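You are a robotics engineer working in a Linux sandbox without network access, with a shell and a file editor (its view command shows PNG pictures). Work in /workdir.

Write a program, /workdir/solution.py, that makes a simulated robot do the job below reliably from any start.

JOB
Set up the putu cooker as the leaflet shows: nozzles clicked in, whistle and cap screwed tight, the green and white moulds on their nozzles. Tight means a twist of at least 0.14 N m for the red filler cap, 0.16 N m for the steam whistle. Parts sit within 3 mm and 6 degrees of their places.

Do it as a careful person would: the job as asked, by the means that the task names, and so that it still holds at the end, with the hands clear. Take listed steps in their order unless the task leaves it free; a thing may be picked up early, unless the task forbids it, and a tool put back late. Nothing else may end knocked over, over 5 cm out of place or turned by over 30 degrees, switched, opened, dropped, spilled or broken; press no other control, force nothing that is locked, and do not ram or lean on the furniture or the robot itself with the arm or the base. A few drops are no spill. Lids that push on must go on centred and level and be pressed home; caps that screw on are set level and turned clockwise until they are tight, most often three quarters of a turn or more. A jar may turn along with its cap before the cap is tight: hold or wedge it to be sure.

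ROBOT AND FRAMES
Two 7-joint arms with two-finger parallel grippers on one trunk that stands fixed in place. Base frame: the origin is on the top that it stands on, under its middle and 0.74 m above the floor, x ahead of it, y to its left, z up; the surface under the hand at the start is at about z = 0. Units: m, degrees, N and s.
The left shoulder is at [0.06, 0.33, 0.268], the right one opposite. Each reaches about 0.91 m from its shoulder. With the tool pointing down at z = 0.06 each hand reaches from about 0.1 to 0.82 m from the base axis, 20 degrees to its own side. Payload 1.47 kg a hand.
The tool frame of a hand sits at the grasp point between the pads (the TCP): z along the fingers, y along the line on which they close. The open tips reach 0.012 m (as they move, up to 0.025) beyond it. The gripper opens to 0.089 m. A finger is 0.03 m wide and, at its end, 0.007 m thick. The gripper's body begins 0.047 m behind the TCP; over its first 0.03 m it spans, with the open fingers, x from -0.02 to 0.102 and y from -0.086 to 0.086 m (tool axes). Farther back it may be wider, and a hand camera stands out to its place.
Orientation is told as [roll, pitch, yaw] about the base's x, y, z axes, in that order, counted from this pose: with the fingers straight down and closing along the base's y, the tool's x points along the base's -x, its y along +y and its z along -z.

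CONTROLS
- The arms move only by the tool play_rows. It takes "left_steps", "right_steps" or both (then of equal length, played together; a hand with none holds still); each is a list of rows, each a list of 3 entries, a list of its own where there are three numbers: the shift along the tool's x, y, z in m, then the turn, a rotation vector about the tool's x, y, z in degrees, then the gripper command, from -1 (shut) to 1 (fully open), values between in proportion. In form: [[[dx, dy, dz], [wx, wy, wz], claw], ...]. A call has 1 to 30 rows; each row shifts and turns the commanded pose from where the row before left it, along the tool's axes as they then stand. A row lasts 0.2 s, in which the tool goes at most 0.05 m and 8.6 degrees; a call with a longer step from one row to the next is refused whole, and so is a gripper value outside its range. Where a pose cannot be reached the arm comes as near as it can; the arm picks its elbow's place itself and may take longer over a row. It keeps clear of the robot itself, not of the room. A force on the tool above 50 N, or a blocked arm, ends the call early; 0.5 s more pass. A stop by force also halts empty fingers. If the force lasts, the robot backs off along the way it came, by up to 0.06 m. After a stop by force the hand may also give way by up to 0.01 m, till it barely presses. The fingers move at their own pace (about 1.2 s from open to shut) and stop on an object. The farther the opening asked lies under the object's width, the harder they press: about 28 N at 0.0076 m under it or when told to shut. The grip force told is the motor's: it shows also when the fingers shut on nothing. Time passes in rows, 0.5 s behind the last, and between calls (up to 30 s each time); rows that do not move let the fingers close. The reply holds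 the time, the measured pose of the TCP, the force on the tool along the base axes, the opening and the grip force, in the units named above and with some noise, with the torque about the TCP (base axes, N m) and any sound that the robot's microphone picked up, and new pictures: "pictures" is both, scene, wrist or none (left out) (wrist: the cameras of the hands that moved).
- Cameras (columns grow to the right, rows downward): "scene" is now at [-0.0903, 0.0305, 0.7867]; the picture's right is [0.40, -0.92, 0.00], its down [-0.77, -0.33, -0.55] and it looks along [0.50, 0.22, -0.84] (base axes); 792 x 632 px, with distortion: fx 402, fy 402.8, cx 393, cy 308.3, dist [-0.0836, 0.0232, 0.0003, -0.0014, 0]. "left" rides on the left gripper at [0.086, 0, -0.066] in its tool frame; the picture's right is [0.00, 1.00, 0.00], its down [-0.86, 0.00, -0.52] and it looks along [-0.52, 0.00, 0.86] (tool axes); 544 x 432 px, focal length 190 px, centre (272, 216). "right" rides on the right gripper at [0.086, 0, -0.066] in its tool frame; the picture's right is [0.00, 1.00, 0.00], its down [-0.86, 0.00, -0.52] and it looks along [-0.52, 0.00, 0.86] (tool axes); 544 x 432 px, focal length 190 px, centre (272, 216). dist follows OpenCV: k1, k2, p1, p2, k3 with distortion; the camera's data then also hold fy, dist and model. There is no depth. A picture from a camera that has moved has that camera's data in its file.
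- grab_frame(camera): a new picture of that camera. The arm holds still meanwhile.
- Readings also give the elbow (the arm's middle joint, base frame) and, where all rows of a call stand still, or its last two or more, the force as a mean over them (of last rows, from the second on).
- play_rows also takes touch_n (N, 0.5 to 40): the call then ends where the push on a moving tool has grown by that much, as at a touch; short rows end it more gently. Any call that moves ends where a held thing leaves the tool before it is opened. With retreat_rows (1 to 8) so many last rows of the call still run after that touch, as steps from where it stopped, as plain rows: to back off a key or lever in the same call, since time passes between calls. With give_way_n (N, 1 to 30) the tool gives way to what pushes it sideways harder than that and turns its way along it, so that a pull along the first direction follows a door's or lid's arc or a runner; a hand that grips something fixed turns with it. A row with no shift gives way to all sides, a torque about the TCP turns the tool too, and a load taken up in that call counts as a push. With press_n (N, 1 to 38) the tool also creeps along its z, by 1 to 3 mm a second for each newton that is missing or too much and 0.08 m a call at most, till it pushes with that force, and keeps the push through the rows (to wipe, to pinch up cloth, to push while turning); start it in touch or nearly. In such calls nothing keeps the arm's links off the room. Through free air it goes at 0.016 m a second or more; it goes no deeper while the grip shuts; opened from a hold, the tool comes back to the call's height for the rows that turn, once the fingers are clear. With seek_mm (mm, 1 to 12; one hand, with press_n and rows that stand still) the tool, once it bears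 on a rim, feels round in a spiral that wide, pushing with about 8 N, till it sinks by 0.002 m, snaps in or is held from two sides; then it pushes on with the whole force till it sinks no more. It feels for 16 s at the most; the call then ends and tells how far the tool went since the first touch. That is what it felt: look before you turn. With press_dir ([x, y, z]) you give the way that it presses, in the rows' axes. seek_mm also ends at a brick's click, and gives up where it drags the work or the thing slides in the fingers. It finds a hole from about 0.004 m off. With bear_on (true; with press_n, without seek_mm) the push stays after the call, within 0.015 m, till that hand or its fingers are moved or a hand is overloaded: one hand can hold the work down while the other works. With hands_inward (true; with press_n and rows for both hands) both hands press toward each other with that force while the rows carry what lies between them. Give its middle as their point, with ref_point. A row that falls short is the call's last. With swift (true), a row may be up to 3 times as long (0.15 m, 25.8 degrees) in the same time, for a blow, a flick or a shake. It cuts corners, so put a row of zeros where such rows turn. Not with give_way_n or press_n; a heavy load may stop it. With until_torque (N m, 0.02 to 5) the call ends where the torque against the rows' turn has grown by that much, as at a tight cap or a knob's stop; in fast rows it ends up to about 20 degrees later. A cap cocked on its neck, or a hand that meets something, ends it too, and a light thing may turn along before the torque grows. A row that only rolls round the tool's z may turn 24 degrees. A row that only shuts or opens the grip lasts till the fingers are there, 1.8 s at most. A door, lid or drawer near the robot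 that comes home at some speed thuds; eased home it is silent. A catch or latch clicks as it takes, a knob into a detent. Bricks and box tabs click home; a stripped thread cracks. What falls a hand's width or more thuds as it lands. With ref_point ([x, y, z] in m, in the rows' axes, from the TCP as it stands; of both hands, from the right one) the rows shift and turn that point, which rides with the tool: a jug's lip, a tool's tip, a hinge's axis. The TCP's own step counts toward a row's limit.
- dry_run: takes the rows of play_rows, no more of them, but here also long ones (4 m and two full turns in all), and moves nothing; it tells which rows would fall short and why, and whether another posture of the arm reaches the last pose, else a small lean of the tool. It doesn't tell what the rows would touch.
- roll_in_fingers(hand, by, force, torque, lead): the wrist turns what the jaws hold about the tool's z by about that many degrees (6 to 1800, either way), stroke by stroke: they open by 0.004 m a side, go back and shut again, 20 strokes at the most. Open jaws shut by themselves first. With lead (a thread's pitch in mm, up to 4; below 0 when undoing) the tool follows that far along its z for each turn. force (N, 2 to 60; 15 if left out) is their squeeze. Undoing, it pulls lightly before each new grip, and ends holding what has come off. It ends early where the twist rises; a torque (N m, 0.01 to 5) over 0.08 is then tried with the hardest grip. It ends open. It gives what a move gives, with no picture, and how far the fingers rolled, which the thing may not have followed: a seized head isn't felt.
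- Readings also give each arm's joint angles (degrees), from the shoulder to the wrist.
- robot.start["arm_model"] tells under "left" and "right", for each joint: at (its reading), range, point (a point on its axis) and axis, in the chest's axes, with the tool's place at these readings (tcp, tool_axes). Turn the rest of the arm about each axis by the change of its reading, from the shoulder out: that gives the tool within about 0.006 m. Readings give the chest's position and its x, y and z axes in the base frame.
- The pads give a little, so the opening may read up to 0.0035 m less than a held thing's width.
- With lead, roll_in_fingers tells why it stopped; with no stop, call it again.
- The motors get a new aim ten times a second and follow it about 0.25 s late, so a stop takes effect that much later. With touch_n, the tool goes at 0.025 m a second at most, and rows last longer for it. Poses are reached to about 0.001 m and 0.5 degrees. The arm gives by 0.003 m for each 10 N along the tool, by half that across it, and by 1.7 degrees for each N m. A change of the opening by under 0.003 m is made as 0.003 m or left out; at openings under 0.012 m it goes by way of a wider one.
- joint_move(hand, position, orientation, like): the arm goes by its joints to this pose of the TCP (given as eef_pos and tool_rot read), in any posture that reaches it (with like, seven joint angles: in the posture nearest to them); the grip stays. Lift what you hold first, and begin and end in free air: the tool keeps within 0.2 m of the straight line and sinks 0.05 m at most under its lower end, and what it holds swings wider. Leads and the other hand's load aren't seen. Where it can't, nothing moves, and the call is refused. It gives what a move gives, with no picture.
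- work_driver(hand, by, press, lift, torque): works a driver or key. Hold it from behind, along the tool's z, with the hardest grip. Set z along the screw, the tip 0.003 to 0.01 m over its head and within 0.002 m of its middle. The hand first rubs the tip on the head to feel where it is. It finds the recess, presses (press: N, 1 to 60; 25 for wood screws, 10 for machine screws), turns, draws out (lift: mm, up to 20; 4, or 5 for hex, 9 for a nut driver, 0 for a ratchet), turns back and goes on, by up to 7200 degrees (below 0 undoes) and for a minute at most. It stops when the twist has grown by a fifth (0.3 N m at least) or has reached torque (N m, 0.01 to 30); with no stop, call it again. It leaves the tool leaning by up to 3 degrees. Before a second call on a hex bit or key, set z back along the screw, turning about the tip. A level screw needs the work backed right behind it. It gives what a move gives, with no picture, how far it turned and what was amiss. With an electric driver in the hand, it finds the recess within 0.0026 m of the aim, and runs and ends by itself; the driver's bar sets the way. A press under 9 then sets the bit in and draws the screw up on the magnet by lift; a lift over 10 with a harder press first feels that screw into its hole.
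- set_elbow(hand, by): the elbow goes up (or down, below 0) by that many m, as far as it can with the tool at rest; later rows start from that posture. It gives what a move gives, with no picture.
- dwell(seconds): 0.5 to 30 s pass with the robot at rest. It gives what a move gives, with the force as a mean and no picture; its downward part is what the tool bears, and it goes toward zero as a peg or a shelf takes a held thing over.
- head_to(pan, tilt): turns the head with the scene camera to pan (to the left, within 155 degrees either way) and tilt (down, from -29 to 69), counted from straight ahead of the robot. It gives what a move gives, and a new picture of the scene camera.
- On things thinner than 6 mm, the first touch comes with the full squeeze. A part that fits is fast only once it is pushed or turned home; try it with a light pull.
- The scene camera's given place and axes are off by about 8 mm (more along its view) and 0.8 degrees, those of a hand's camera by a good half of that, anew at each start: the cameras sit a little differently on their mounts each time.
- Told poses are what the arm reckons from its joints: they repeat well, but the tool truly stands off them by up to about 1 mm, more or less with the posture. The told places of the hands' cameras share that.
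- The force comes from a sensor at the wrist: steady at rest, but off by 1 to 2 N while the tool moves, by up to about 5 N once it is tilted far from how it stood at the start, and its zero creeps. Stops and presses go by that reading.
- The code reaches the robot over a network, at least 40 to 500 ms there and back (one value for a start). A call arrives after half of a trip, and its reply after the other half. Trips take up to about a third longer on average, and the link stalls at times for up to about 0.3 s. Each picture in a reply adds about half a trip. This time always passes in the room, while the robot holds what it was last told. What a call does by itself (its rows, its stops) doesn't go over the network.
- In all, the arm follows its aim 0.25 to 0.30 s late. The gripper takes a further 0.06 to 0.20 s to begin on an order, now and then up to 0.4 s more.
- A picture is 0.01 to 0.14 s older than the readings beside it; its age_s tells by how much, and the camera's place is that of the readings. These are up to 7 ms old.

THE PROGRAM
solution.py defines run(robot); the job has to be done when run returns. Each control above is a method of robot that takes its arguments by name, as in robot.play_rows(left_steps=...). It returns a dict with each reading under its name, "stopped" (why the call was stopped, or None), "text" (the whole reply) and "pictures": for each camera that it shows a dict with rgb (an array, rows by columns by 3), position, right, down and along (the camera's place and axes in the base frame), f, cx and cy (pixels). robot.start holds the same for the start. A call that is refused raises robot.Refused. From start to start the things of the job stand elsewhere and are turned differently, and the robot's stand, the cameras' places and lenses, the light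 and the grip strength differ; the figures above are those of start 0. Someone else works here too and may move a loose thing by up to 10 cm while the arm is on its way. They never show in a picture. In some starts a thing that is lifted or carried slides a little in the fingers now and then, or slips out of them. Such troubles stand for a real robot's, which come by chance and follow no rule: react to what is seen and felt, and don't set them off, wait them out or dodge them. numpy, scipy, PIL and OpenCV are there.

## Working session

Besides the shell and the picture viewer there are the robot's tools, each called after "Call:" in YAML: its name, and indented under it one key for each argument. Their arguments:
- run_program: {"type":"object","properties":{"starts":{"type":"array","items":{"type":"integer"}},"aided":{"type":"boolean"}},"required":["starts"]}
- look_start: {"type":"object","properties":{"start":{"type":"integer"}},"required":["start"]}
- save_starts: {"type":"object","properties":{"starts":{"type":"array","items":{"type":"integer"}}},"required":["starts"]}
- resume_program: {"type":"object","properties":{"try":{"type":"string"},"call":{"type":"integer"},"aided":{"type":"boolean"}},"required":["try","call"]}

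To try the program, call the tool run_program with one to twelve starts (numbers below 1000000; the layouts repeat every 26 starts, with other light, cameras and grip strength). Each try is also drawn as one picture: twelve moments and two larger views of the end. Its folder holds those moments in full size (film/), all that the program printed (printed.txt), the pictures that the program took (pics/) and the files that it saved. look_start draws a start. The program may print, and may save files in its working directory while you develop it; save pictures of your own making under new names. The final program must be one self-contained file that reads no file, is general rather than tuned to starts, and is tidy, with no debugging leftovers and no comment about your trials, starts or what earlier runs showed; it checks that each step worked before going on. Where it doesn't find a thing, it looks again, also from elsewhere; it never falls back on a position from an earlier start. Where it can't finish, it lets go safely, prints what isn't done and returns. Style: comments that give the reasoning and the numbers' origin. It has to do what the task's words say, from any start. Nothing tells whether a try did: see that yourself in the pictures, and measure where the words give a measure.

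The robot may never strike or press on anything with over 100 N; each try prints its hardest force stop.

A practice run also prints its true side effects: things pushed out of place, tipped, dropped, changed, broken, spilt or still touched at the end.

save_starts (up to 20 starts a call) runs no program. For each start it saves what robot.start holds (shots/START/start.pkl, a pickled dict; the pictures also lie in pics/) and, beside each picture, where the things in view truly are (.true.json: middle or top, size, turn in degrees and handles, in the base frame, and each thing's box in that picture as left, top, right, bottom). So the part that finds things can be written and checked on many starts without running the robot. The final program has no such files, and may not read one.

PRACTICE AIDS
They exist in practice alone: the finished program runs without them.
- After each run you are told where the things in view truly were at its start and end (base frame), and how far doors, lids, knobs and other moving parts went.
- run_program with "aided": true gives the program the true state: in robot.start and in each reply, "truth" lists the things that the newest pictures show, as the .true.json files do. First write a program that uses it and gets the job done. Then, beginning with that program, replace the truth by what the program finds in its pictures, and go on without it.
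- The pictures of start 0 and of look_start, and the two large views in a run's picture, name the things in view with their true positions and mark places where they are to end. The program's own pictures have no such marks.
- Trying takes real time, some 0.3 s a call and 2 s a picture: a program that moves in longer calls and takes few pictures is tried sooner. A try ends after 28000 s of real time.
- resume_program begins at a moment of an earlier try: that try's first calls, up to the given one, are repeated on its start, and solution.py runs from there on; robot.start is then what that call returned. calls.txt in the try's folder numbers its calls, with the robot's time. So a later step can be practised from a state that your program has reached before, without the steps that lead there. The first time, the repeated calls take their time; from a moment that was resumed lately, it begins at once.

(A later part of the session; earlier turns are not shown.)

```bash
cd /workdir && wc -l src/*.py && cat src/a_head.py
```

```text
  215 src/a_head.py
  344 src/b_vision.py
  155 src/c_boiler.py
  138 src/e_arm.py
  225 src/f_room.py
  159 src/g_survey.py
 1236 total
"""Set up the putu cooker as its leaflet shows.

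The leaflet's order is: filler cap, steam whistle, four nozzles, four moulds.
Every part is a turned body, so one method serves for all of them: match its
outline in several pictures of a hand camera, search for a grasp that the arm
can reach without touching anything, and carry it to its station on the boiler.
A part that lies so that it cannot be fitted from above is first put down in a
better pose and taken anew.

Lengths are in m, angles in degrees and forces in N. The sizes of the parts were
measured in pictures of the calibrated hand cameras and by touch.
"""
import math
from dataclasses import dataclass, replace
from itertools import product

import cv2
import numpy as np
from scipy.ndimage import map_coordinates
from scipy.optimize import least_squares
from scipy.spatial.transform import Rotation

# ---------------------------------------------------------------- the things

# Outlines as (radius, height over the foot), from the foot up.
PROFILES = {
    "cap": np.array([(.0183, 0), (.0183, .016), (.0173, .017)]),
    "whistle": np.array([(.0126, 0), (.0126, .0138), (.0075, .0138), (.0075, .0585), (.0060, .060)]),
    "nozzle": np.array([(.0037, 0), (.0037, .0115), (.0198, .0120), (.0198, .0140), (.0114, .0145),
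                        (.0114, .028), (.0055, .037)]),
    "mould": np.array([(.018, 0), (.018, .074)]),
    "stud": np.array([(.0038, 0), (.0038, .011), (.0030, .012)]),
    "socket": np.array([(.0095, 0), (.0095, .0128)]),
    "neck": np.array([(.0145, 0), (.0145, .0117)]),
    "peg": np.array([(.011, 0), (.011, .014)]),      # the wooden holders on the board
}
# Radius of the opening in the top, or of the dough.
TOP_DISC = {"nozzle": .0027, "mould": .0135, "socket": .0056, "neck": .0113}
COLOURS = {"cap": "red", "whistle": "yellow", "nozzle": "yellow", "mould": "yellow", "stud": "yellow"}

# The boiler's frame has x towards the end with the stud and the neck, and y
# towards the stud's row, as in the leaflet's view from above.
NECK, STUD = (.072, -.042), (.072, .0452)
SOCKETS = [(-.072, .040), (0., .040), (-.072, -.040), (0., -.040)]
SOCKET_DOUGH = ["white", "green", "green", "white"]
BOILER_HALF = (.131, .085)      # with the handles
LID_HALF = (.108, .085)
LID_Z, STUD_FOOT_Z = .087, .0914
# Height of each part's foot once it is home.
SEAT_Z = {"cap": .089, "whistle": .091, "nozzle": .087, "mould": .103}

BOARD_HALF, BOARD_Z = (.125, .145), .010
PEGS = list(product((-.040, .040), (-.085, -.015)))     # in the board's frame
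TRAY_HALF, TRAY_Z = .085, .005
FURNITURE_Z = .27       # the shelves with their boxes, and the leaflet

UP = np.array([0., 0., 1.])
TOOL_DOWN = np.diag([-1., 1., -1.])     # the tool's axes at orientation [0, 0, 0]
HAND_CAMERA = np.array([.086, 0, -.066])


class Setback(Exception):
    """A step did not work out; the hand is safe, and the step may be tried again."""


# ---------------------------------------------------------------- geometry

def unit(v):
    return v / (np.linalg.norm(v, axis=-1, keepdims=True) + 1e-12)


def turn(axis, degrees):
    return Rotation.from_rotvec(np.multiply(axis, math.radians(degrees))).as_matrix()


def angle_between(a, b):
    return math.degrees(math.acos(np.clip(np.dot(a, b), -1, 1)))


def direction(tilt, azimuth):
    """The unit vector that leans by tilt from the vertical towards azimuth."""
    t, a = math.radians(tilt), math.radians(azimuth)
    return np.array([math.sin(t) * math.cos(a), math.sin(t) * math.sin(a), math.cos(t)])


def frame_about(axis):
    """Axes (as columns) whose z is the given one."""
    x = unit(np.cross([0., 1., 0.] if abs(axis[1]) < .9 else [1., 0., 0.], axis))
    return np.column_stack([x, np.cross(axis, x), axis])


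def circle(radius, height, count):
    t = np.linspace(0, 2 * np.pi, count, endpoint=False)
    return np.column_stack([radius * np.cos(t), radius * np.sin(t), np.full(count, height)])


def lattice(*axes):
    return np.stack(np.meshgrid(*axes, indexing="ij"), -1).reshape(-1, len(axes))


@dataclass(frozen=True, eq=False)
class Pose:
    """A frame: its origin, and its axes as columns."""
    p: np.ndarray
    R: np.ndarray

    def __matmul__(self, other):
        return Pose(self.apply(other.p), self.R @ other.R)

    def apply(self, points):
        return np.asarray(points) @ self.R.T + self.p

    def inverse(self):
        return Pose(-self.p @ self.R, self.R.T)

    def shifted(self, by):
        return Pose(self.p + by, self.R)

    @property
    def yaw(self):
        return math.degrees(math.atan2(self.R[1, 0], self.R[0, 0]))

    def rpy(self):
        return Rotation.from_matrix(self.R @ TOOL_DOWN).as_euler("xyz", degrees=True)


def flat_pose(x, y, yaw):
    return Pose(np.array([x, y, 0.]), turn(UP, yaw))


@dataclass(frozen=True, eq=False)
class Part:
    """A turned part: the middle of its foot, and its axis from foot to top."""
    kind: str
    foot: np.ndarray
    axis: np.ndarray
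    dough: str = ""

    @property
    def profile(self):
        return PROFILES[self.kind]

    @property
    def height(self):
        return self.profile[-1, 1]

    @property
    def centre(self):
        return self.foot + self.axis * self.height / 2

    @property
    def top(self):
        return self.foot + self.axis * self.height

    @property
    def tilt(self):
        return angle_between(self.axis, UP)

    @property
    def pose(self):
        return Pose(self.foot, frame_about(self.axis))

    @property
    def name(self):
        return f"{self.dough} {self.kind}".strip()

    def centred(self, centre, axis):
        return replace(self, foot=centre - axis * self.height / 2, axis=axis)

    def moved(self, pose):
        return replace(self, foot=pose.apply(self.foot), axis=pose.R @ self.axis)

    def rings(self, count=24):
        """Points round each corner of the profile: (corner, point, xyz)."""
        return self.pose.apply([circle(r, h, count) for r, h in self.profile])

    def cloud(self):
        """Points on the surface, about 6 mm apart."""
        cuts = np.vstack([np.linspace(a, b, int(np.linalg.norm(b - a) / .007) + 1, endpoint=False)
                          for a, b in zip(self.profile, self.profile[1:])] + [self.profile[-1]])
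        return self.pose.apply(np.vstack([circle(r, h, max(6, int(r * 1100))) for r, h in cuts]))


def upright(kind, xy, z, dough=""):
    return Part(kind, np.array([xy[0], xy[1], z]), UP, dough)


# In the boiler's frame: what stands on the bare lid, and the parts at home in the leaflet's order.
FITTINGS = ([upright("neck", NECK, LID_Z), upright("stud", STUD, STUD_FOOT_Z)]
            + [upright("socket", xy, LID_Z) for xy in SOCKETS])
STATIONS = ([upright("cap", NECK, SEAT_Z["cap"]), upright("whistle", STUD, SEAT_Z["whistle"])]
            + [upright("nozzle", xy, SEAT_Z["nozzle"]) for xy in SOCKETS]
            + [upright("mould", xy, SEAT_Z["mould"], dough) for xy, dough in zip(SOCKETS, SOCKET_DOUGH)])


# ---------------------------------------------------------------- the gripper's shape

def tip_depth(width):
    """How far the fingertips reach beyond the TCP at this opening.

    The fingers ride on links 0.055 long; this gives the stated 0.012 when open
    and 0.025 at the most.
    """
    return math.sqrt(.055 ** 2 - (width / 2 - .009) ** 2) - .030


def finger_blocks(width):
    """Both fingers as convex blocks of eight corners each, in the tool frame."""
    tip, pad = tip_depth(width), width / 2
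    # Cuts across a finger from its tip back: (z, inner y, outer y, half width).
    cuts = [(tip, pad, pad + .007, .015), (tip - .020, pad, pad + .010, .015),
            (tip - .038, pad, pad + .020, .016), (tip - .062, pad + .010, pad + .042, .018)]
    return [np.array([(sx * half, side * y, z) for z, inner, outer, half in pair
                      for y in (inner, outer) for sx in (-1, 1)])
            for side in (-1, 1) for pair in zip(cuts, cuts[1:])]
```

```bash
cd /workdir && cat src/b_vision.py
```

```text
# ---------------------------------------------------------------- pictures

def sample(image, uv):
    return map_coordinates(image, [uv[..., 1], uv[..., 0]], order=1, mode="nearest")


def ramp(value, low, high):
    return np.clip((value - low) / (high - low), 0, 1).astype(np.float32)


def fill_hull(mask, uv):
    """Paint the convex hull of these pixel places, to a sixteenth of a pixel."""
    corners = np.round(np.clip(uv, -2000, 3000) * 16).astype(np.int32)
    cv2.fillConvexPoly(mask, cv2.convexHull(corners), 1, shift=4)


def grown(mask, pixels):
    return cv2.dilate(mask, cv2.getStructuringElement(cv2.MORPH_ELLIPSE, (2 * pixels + 1,) * 2))


def white_balanced(rgb):
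    """Take out the colour cast: the top and the boiler, which fill most of a picture, are grey."""
    log = np.log(rgb[::4, ::4] + 6).reshape(-1, 3)
    chroma = (log[:, [0, 2]] - log[:, [1]])[log.mean(1) > math.log(55)]
    cast = np.array([.03, -.04])
    for radius in (.2, .12, .08, .06):
        near = chroma[np.linalg.norm(chroma - cast, axis=1) < radius]
        if len(near) > 50:
            cast = np.median(near, axis=0)
    return rgb * np.exp([-cast[0], 0, -cast[1]]).astype(np.float32)


class View:
    """A picture as a pinhole view, with maps (0 to 1) of the colours that matter."""

    def __init__(self, picture, mount, tool, width):
        self.focal = np.array([picture["f"], picture.get("fy", picture["f"])])
        self.middle = np.array([picture["cx"], picture["cy"]])
        rgb = picture["rgb"]
        if picture.get("dist") is not None:
            lens = np.array([[self.focal[0], 0, self.middle[0]], [0, self.focal[1], self.middle[1]], [0, 0, 1]])
            rgb = cv2.undistort(rgb, lens, np.asarray(picture["dist"], float))
        axes = np.column_stack([picture["right"], picture["down"], picture["along"]])
        self.told = Pose(np.asarray(picture["position"], float), Rotation.from_matrix(axes).as_matrix())
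        self.mount(mount)
        self.tool = tool
        self.shape = rgb.shape[:2]
        self.rgb = white_balanced(cv2.GaussianBlur(rgb.astype(np.float32), (0, 0), .7))
        self.grey = self.rgb.mean(2)
        r, g, b = cv2.split(self.rgb)
        # Brass and bamboo lack blue far more than wood does. Brightness counts only up to a
        # middle grey, so that the pale highlights on brass still pass.
        yellow = (g - b - .5 * np.abs(r - g)) / (np.minimum(g, 120) + 10)
        self.brass = ramp(yellow, .16, .30) * ramp((r - g) / (g + 10), -.08, 0)
        self.bamboo = ramp(yellow, .09, .17) * ramp((r - g) / (g + 10), -.05, .03)
        self.red = ramp((r - g - np.abs(g - b)) / (r + 10), .18, .42)
        self.green = ramp((g - r) / (g + 10), .05, .2) * ramp((g - b) / (g + 10), .15, .3)
        self.wood = ramp((r - b) / (r + 10), .17, .27) * (1 - ramp(yellow, .14, .22)) * (1 - self.red)
        self.hidden = self._gripper_mask(width)

    def mount(self, error):
        """Correct the told pose by a shift and a small turn (rad), both in the camera's axes."""
        self.camera = self.told @ Pose(error[:3], Rotation.from_rotvec(error[3:]).as_matrix())

    def _gripper_mask(self, width):
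        mask = np.zeros(self.shape, np.uint8)
        palm = lattice([-.02, .022], [-.086, .086], [-.075, -.045])
        for block in finger_blocks(width) + [palm]:
            fill_hull(mask, self.project(self.tool.apply(block)))
        return grown(mask, 4)

    def colour(self, kind):
        return {"cap": self.red, "mould": self.bamboo}.get(kind, self.brass)

    def project(self, points):
        local = (points - self.camera.p) @ self.camera.R
        return local[..., :2] / np.maximum(local[..., 2:], .005) * self.focal + self.middle

    def on_level(self, uv, z):
        """Where the ray through a pixel meets the level z, or None if it runs too flat."""
        ray = unit(self.camera.R @ np.append((uv - self.middle) / self.focal, 1))
        return self.camera.p + ray * (z - self.camera.p[2]) / ray[2] if ray[2] < -.25 else None

    def scale(self, point):
        """Pixels to a metre at this point."""
        return self.focal[0] / max((point - self.camera.p) @ self.camera.R[:, 2], .005)

    def inside(self, uv, margin=3):
        return ((uv >= margin) & (uv <= np.array(self.shape[::-1]) - 1 - margin)).all(-1)

    def shows(self, points, hidden=None):
        uv = self.project(points)
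        return self.inside(uv) & (sample(self.hidden if hidden is None else hidden, uv) == 0)

    def silhouette(self, part, corner=np.zeros(2), shape=None, zoom=1):
        """The part's mask, in the whole picture or in a window from corner on."""
        mask = np.zeros(shape or self.shape, np.uint8)
        rings = (self.project(part.rings(32)) - corner) * zoom
        for lower, upper in zip(rings, rings[1:]):
            fill_hull(mask, np.vstack([lower, upper]))
        return mask

    def window(self, part, margin):
        """Corner and shape of the box of pixels round a part."""
        uv = np.clip(self.project(part.rings(12)).reshape(-1, 2), -150, np.array(self.shape[::-1]) + 150)
        corner = np.floor(uv.min(0) - margin).astype(int)
        return corner, tuple((np.ceil(uv.max(0) + margin).astype(int) - corner)[::-1])

    def cover(self, parts, blocks=()):
        """What is hidden, with these parts and convex blocks (by their corners) as well."""
        mask = np.zeros(self.shape, np.uint8)
        for part in parts:
            mask |= self.silhouette(part)
        for block in blocks:
            if ((block - self.camera.p) @ self.camera.R[:, 2]).min() > .01:
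                fill_hull(mask, self.project(block))
        return grown(mask, 2) | self.hidden

    def rectified(self, image, xs, ys, z):
        """The image as seen on a grid of the level z (rows along x), and where it is known."""
        points = lattice(xs, ys, [z]).reshape(len(xs), len(ys), 3)
        return sample(image, self.project(points)), self.shows(points)


def cut(image, corner, shape, outside):
    """A window of an image that may reach over its border."""
    shift = np.array([[1., 0, -corner[0]], [0, 1., -corner[1]]])
    return cv2.warpAffine(image, shift, shape[::-1], flags=cv2.INTER_NEAREST, borderValue=outside)


# ---------------------------------------------------------------- outlines

@dataclass
class Edges:
    """Points of a model, and the lines in a view on which they were seen."""
    view: View
    points: np.ndarray
    seen: np.ndarray
    normal: np.ndarray

    def misfit(self, motion=None):
        points = self.points if motion is None else motion.apply(self.points)
        return ((self.view.project(points) - self.seen) * self.normal).sum(1)


def across(view, points, tangents):
    """Pixel places of points on a curve, and the curve's unit normals in the picture."""
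    uv = view.project(points)
    along = unit(view.project(points + 1e-4 * tangents) - uv)
    return uv, along[:, ::-1] * [1, -1]


def outline(part, view):
    """Points on the part's outline, their pixel places and their outward normals."""
    eye = part.pose.inverse().apply(view.camera.p)
    step = max(.0012, 2 / view.scale(part.centre))
    points, tangents = [], []
    for radius, height in part.profile:
        ring = circle(radius, height, max(10, int(6.3 * radius / step)))
        points.append(ring)
        tangents.append(np.cross(UP, ring) / radius)
    for (r0, h0), (r1, h1) in zip(part.profile, part.profile[1:]):
        if h1 - h0 < .003:
            continue
        # A cone's two limbs lie where its tangent plane passes through the eye.
        cosine = (r0 - (r0 - r1) / (h1 - h0) * (eye[2] - h0)) / (math.hypot(*eye[:2]) + 1e-9)
        for side in (-1, 1) if abs(cosine) < 1 else ():
            a = math.atan2(eye[1], eye[0]) + side * math.acos(cosine)
            ends = np.array([[r * math.cos(a), r * math.sin(a), h] for r, h in ((r0, h0), (r1, h1))])
            limb = np.linspace(*ends, int((h1 - h0) / step) + 3)[1:-1]
            points.append(limb)
            tangents.append(np.tile(unit(ends[1] - ends[0]), (len(limb), 1)))
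    points = part.pose.apply(np.vstack(points))
    uv, normal = across(view, points, np.vstack(tangents) @ part.pose.R.T)
    corner, shape = view.window(part, 5)
    mask = view.silhouette(part, corner, (3 * shape[0], 3 * shape[1]), zoom=3)
    covered = [sample(mask, (uv + k * normal - corner) * 3).astype(int) for k in (-.8, .8, -3, 3)]
    flip = covered[1] > covered[0]
    keep = (covered[0] != covered[1]) & (np.where(flip, covered[2], covered[3]) == 0)
    return points[keep], uv[keep], np.where(flip[:, None], -normal, normal)[keep]


def search_lines(uv, normal, reach):
    """Places along each normal, a quarter pixel apart."""
    return uv[:, None] + np.arange(-reach, reach + .01, .25)[None, :, None] * normal[:, None]


def peaks(lines, strength, floor):
    """The strongest place on each line, between the samples, and whether it is a clear one."""
    rows, best = np.arange(len(lines)), strength.argmax(1)
    k = np.clip(best, 1, strength.shape[1] - 2)
    before, at, after = strength[rows, k - 1], strength[rows, k], strength[rows, k + 1]
    shift = np.clip(.5 * (before - after) / np.minimum(before - 2 * at + after, -1e-9), -1, 1)
    return lines[rows, k] + shift[:, None] * (lines[:, 1] - lines[:, 0]), (best == k) & (at > floor)


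def colour_edges(view, colour, points, uv, normal, reach, hidden):
    """Where the colour ends along each normal; the steepest change in RGB pins the place."""
    keep = view.inside(uv) & (sample(hidden, uv) == 0)
    points, uv, normal = points[keep], uv[keep], normal[keep]
    lines, n = search_lines(uv, normal, reach), normal[:, None]
    drop = sum(sample(colour, lines - k * n) - sample(colour, lines + k * n) for k in (1.5, 2.5)) / 2
    steep = np.sqrt(sum((sample(view.rgb[..., c], lines + .6 * n) - sample(view.rgb[..., c], lines - .6 * n)) ** 2
                        for c in range(3)))
    seen, clear = peaks(lines, ramp(drop, .25, .8) * steep, 2)
    clear &= sample(hidden, seen + 2 * normal) == 0
    return Edges(view, points[clear], seen[clear], normal[clear])


def level_circle(view, centre, radius, axes=np.eye(3)):
    """Points of a circle, their pixel places and their outward normals."""
    ring = circle(radius, 0, 32)
    points = centre + ring @ axes.T
    uv, normal = across(view, points, np.cross(UP, ring) / radius @ axes.T)
    return points, uv, normal * np.sign(((uv - view.project(centre)) * normal).sum(1))[:, None]


def rim_edges(view, centre, radius, reach, hidden):
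    """Where the rim of a dark, level opening shows as a step in brightness."""
    points, uv, normal = level_circle(view, centre, radius)
    keep = view.inside(uv) & (sample(hidden, uv) == 0)
    points, uv, normal = points[keep], uv[keep], normal[keep]
    lines, n = search_lines(uv, normal, reach), normal[:, None]
    rise = sample(view.grey, lines + .6 * n) - sample(view.grey, lines - .6 * n)
    seen, clear = peaks(lines, rise, 5)
    return Edges(view, points[clear], seen[clear], normal[clear])


def top_disc(part, view):
    """The rim of a nozzle's black opening or a mould's dough, if the top faces the camera.

    The normals point inwards, that is, out of the part's colour.
    """
    if part.kind not in TOP_DISC or unit(view.camera.p - part.top) @ part.axis < .45:
        return None
    if TOP_DISC[part.kind] * view.scale(part.top) < 2.5:
        return None
    points, uv, normal = level_circle(view, part.top, TOP_DISC[part.kind], part.pose.R)
    return points, uv, -normal


def part_edges(part, view, reach, hidden):
    curves = [outline(part, view), top_disc(part, view)]
    return [colour_edges(view, view.colour(part.kind), *curve, reach, hidden) for curve in curves if curve]


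def robust_fit(residuals, size, scale):
    return least_squares(residuals, np.zeros(size), loss="cauchy", f_scale=scale, x_scale=1e-3, max_nfev=12).x


def fit_part(part, views, hidden, reaches=(5, 3, 2, 2), axes=np.eye(3), slack=(.02,) * 3 + (30,) * 3):
    """Move a part till its outline lies on the edges in all views.

    slack tells how far it is expected to shift along and turn about the axes;
    0 holds it. A move of that size weighs as much as a misfit of five pixels.
    """
    first, slack = part, np.array(slack, float) * np.repeat([1, math.pi / 180], 3)
    free = np.flatnonzero(slack)
    total = np.zeros(len(free))

    def motion(x):
        full = np.zeros(6)
        full[free] = x
        R = Rotation.from_rotvec(axes @ full[3:]).as_matrix()
        return Pose(first.centre + axes @ full[:3] - R @ first.centre, R)

    for reach in reaches:
        edges = [e for view, mask in zip(views, hidden) for e in part_edges(part, view, reach, mask)]
        if sum(len(e.points) for e in edges) < 12:
            break
        back = motion(total).inverse()

        def residuals(x):
            step = motion(total + x) @ back
            prior = np.repeat((total + x) / slack[free], 25)
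            return np.concatenate([e.misfit(step) for e in edges] + [prior])

        total = total + robust_fit(residuals, len(free), reach / 3)
        part = first.moved(motion(total))
    return part


def agreement(part, view, hidden):
    """The share of the part's outline (and top disc) on which a view shows an edge of its colour.

    None if the view shows too little of it. Edges may lie 1.2 pixels or 0.9 mm off.
    """
    tolerance = max(1.2, .0009 * view.scale(part.centre))
    shown = borne_out = total = 0
    for points, uv, normal in filter(None, (outline(part, view), top_disc(part, view))):
        keep = view.inside(uv) & (sample(hidden, uv) == 0) & (sample(hidden, uv + 3 * normal) == 0)
        edges = colour_edges(view, view.colour(part.kind), points[keep], uv[keep], normal[keep],
                             tolerance + 1, hidden)
        borne_out += ramp(np.abs(edges.misfit()), tolerance + .5, tolerance - .5).sum()
        shown, total = shown + keep.sum(), total + len(uv)
    return float(borne_out / shown) if shown >= max(12, .35 * total) else None


def support(part, views, hidden):
    """The agreement over the views that show the part, with weight on the worst, and their number."""
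    scores = [s for s in (agreement(part, v, h) for v, h in zip(views, hidden)) if s is not None]
    return ((np.mean(scores) + min(scores)) / 2 if scores else 0.), len(scores)


# The tilts in which each part rests on a flat surface or against an edge.
REST_TILTS = {"cap": (0, 28, 60, 90), "whistle": (0, 75, 97, 115), "nozzle": (0, 35, 65, 95, 123),
              "mould": (0, 90)}


def match_part(kind, views, hidden, near, reach, levels):
    """The best match for a part with its middle within reach of near, at one of these heights.

    For each axis the outline is slid over every view at once; the best few are then fitted.
    Returns the part and its support.
    """
    steps = np.arange(-reach, reach + 1e-6, .002)
    centres = lattice(near[0] + steps, near[1] + steps, levels)
    middle = centres.mean(0)
    maps = []
    for view, mask in zip(views, hidden):
        shifts = view.project(centres) - view.project(middle)
        evidence = (2 * view.colour(kind) - 1) * (mask == 0)
        maps.append((view, evidence.astype(np.float32), shifts, int(min(np.abs(shifts).max(), 120)) + 2))
    ranked = []
    for tilt in REST_TILTS[kind]:
        for azimuth in np.linspace(0, 360, max(1, round(18 * math.sin(math.radians(tilt)))), endpoint=False):
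            guess = Part(kind, middle, UP).centred(middle, direction(tilt, azimuth))
            total = np.zeros(len(centres))
            for view, evidence, shifts, pad in maps:
                corner, shape = view.window(guess, 4)
                mask = view.silhouette(guess, corner, shape)
                field = cut(evidence, corner - pad, (shape[0] + 2 * pad, shape[1] + 2 * pad), 0)
                scores = cv2.matchTemplate(field, mask.astype(np.float32), cv2.TM_CCORR)
                total += sample(scores, shifts + pad) / view.scale(middle) ** 2
            ranked.append((total.max(), guess.centred(centres[total.argmax()], guess.axis)))
    ranked.sort(key=lambda entry: -entry[0])
    tried = []
    for _, guess in ranked:
        if len(tried) < 3 and all(angle_between(guess.axis, other.axis) > 30 for other in tried):
            tried.append(guess)
    fits = [fit_part(guess, views, hidden) for guess in tried]
    return max(((part, support(part, views, hidden)[0]) for part in fits), key=lambda entry: entry[1])
```

```bash
cd /workdir && cat src/c_boiler.py
```

```text
# ---------------------------------------------------------------- finding the boiler

CELL = .002     # the grid on which pictures are laid flat


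def grid_about(centre, reach):
    """The grid's x and y values within reach (one number, or one for each) of a place."""
    return [c + np.arange(-r, r + 1e-6, CELL) for c, r in zip(centre, np.broadcast_to(reach, 2))]


def ring_mean(image, inner, outer):
    """The mean between two radii round each cell of the grid."""
    steps = np.arange(-round(outer / CELL), round(outer / CELL) + 1) * CELL
    radius = np.hypot(*np.meshgrid(steps, steps))
    kernel = ((radius >= inner) & (radius <= outer)).astype(np.float32)
    return cv2.filter2D(image, -1, kernel / kernel.sum())


def mark_map(view, mark, xs, ys):
    """How much each place looks like this fitting or part seen from above: 0 to 1, a third where unseen."""
    if mark.kind in ("socket", "neck"):
        grey, known = view.rectified(view.grey, xs, ys, mark.top[2])
        radii = (.004, .007, .016) if mark.kind == "socket" else (.009, .014, .024)
        darkness = 1 - ring_mean(grey, 0, radii[0]) / (ring_mean(grey, *radii[1:]) + 8)
        likeness = ramp(darkness, .05, .7)
    else:
        colour, known = view.rectified(view.colour(mark.kind), xs, ys, mark.centre[2])
        radius = np.median(mark.profile[:, 0])
        likeness = ramp(ring_mean(colour, 0, radius) - 2 * ring_mean(colour, 3 * radius, 4 * radius), 0, 1)
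    return np.where(known, np.sqrt(likeness), 1 / 3).astype(np.float32)


def marks_of(fitted):
    """The topmost thing at each of the lid's six places."""
    return list({tuple(part.foot[:2]): part for part in FITTINGS + fitted}.values())


def spot_boiler(view, fitted, centre, reach, yaws):
    """Slide and turn the pattern of the lid's six marks over the flattened view: the best pose and its score."""
    xs, ys = grid_about(centre, np.add(reach, .09))
    marks = marks_of(fitted)
    maps = {kind: mark_map(view, mark, xs, ys) for kind, mark in {mark.kind: mark for mark in marks}.items()}
    # A camera that is not yet calibrated misjudges the pattern's size by a cell or two.
    maps = {kind: (likeness + grown(likeness, 1) + grown(likeness, 2)) / 3 for kind, likeness in maps.items()}
    rim, best = round(.09 / CELL), (-1, None)
    for yaw in yaws:
        total = 0
        for mark in marks:
            i, j = np.round(turn(UP, yaw) @ mark.foot / CELL).astype(int)[:2] + rim
            total = total + maps[mark.kind][i:i + len(xs) - 2 * rim, j:j + len(ys) - 2 * rim]
        i, j = np.unravel_index(total.argmax(), total.shape)
        if total[i, j] > best[0]:
            best = total[i, j], flat_pose(xs[i + rim], ys[j + rim], yaw)
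    return best[1], float(best[0]) / len(marks)


def spot_again(view, boiler, fitted, reach):
    """The same within reach and 15 degrees of an earlier pose."""
    return spot_boiler(view, fitted, boiler.p, reach, boiler.yaw + np.arange(-15, 16, 1.5))


def boiler_guesses(views, fitted):
    """Each view's best pose for the boiler; those that the other views bear out come first."""
    guesses = [spot_boiler(view, fitted, view.tool.p, .35, np.arange(0, 360, 3))[0] for view in views]
    guesses.sort(key=lambda guess: -sum(spot_again(view, guess, fitted, .012)[1] for view in views))
    return [guess for k, guess in enumerate(guesses)
            if all(np.linalg.norm(guess.apply(STUD + (0,)) - other.apply(STUD + (0,))) > .03 for other in guesses[:k])]


def mark_centres(view, boiler, fitted):
    """Where each mark shows best within 8 mm of its place, as a pair of crossed edges."""
    edges = []
    for mark in (mark.moved(boiler) for mark in marks_of(fitted)):
        xs, ys = grid_about(mark.foot, .04)
        likeness = mark_map(view, mark, xs, ys).ravel()
        places = lattice(xs, ys, [(mark.top if mark.kind in ("socket", "neck") else mark.centre)[2]])
        likeness[np.linalg.norm(places - places.mean(0), axis=1) > .0081] = 0
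        if likeness.max() > .55:
            seen = view.project(places[likeness > .9 * likeness.max()].mean(0))
            edges.append(Edges(view, np.tile(places.mean(0), (2, 1)), np.tile(seen, (2, 1)), np.eye(2)))
    return edges


def boiler_edges(view, boiler, fitted, reach, in_hand):
    """The edges of the six marks in a view: the dark bores and neck, or the outlines of what covers them."""
    marks = [mark.moved(boiler) for mark in marks_of(fitted)]
    edges = []
    for mark in marks:
        nearer = [other for other in marks if other is not mark and other.kind in SEAT_Z]
        hidden = view.cover(nearer + in_hand)
        if mark.kind in ("socket", "neck"):
            # Seen at more than 50 degrees, a bore shows mostly its shiny wall.
            if mark.kind == "neck" or angle_between(unit(view.camera.p - mark.top), UP) < 50:
                edges.append(rim_edges(view, mark.top, TOP_DISC[mark.kind], reach, hidden))
        elif view.shows(mark.top[None])[0]:
            edges += part_edges(mark, view, reach, hidden)
    return edges


def marks_that_fit(view, boiler, fitted, in_hand):
    """How many marks show with twelve edge points or more within 1.2 pixels of their places."""
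    return sum((np.abs(e.misfit()) < 1.2).sum() >= 12 for e in boiler_edges(view, boiler, fitted, 2.5, in_hand))


def nudged(boiler, x):
    """The boiler's pose after a shift by x[0], x[1] and a turn that moves its far marks by x[2]."""
    return boiler @ flat_pose(x[0], x[1], math.degrees(x[2] / .08))


def fit_boiler(view, boiler, fitted, in_hand=()):
    """The boiler's pose from one view, beginning within a few millimetres, and the number of marks that fit."""
    for reach in (5, 3, 2, 1.5):
        edges, back = boiler_edges(view, boiler, fitted, reach, list(in_hand)), boiler.inverse()
        boiler = nudged(boiler, robust_fit(
            lambda x: np.concatenate([e.misfit(nudged(boiler, x) @ back) for e in edges] + [x / .002]), 3, reach / 3))
    return boiler, marks_that_fit(view, boiler, fitted, list(in_hand))


def track_boiler(view, boiler, fitted, in_hand=()):
    """The boiler's pose from one view, if it is still within 25 mm and 15 degrees of the last one; else None."""
    spotted, _ = spot_again(view, boiler, fitted, .025)
    pose, count = max((fit_boiler(view, guess, fitted, in_hand) for guess in (boiler, spotted)), key=lambda fit: fit[1])
    return pose if count >= 3 else None


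def calibrate(views, boiler, fitted):
    """How the camera sits on its mount, and the boiler's pose, from views of it from several sides.

    A wrong mount shifts the boiler in a way that turns with the hand, so the two can be told apart;
    the known size of the pattern gives the camera's height. None if under three views bear it out.
    """
    mount = np.zeros(6)
    for view in views:
        view.mount(mount)
    poses = [spot_again(view, boiler, fitted, .03)[0] for view in views]
    for reach in (None, None, 4, 3, 2, 1.5, 1.5):
        edges = [(e, pose.inverse()) for view, pose in zip(views, poses) for e in
                 (boiler_edges(view, pose, fitted, reach, []) if reach else mark_centres(view, pose, fitted))]

        def residuals(x):
            for view in views:
                view.mount(mount + x[3:])
            pose = nudged(boiler, x)
            # The mount is told to be off by about 3 mm and 0.005 rad in each axis.
            prior = (mount + x[3:]) / np.repeat([.003, .005], 3)
            return np.concatenate([e.misfit(pose @ back) for e, back in edges] + [np.repeat(prior / 4, 16)])

        x = robust_fit(residuals, 9, reach / 3 if reach else 4)
        residuals(x)
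        mount, boiler = mount + x[3:], nudged(boiler, x)
        poses = [boiler] * len(views)
    good = sum(marks_that_fit(view, boiler, fitted, []) >= 3 for view in views)
    return (mount, boiler) if good >= 3 else None
```

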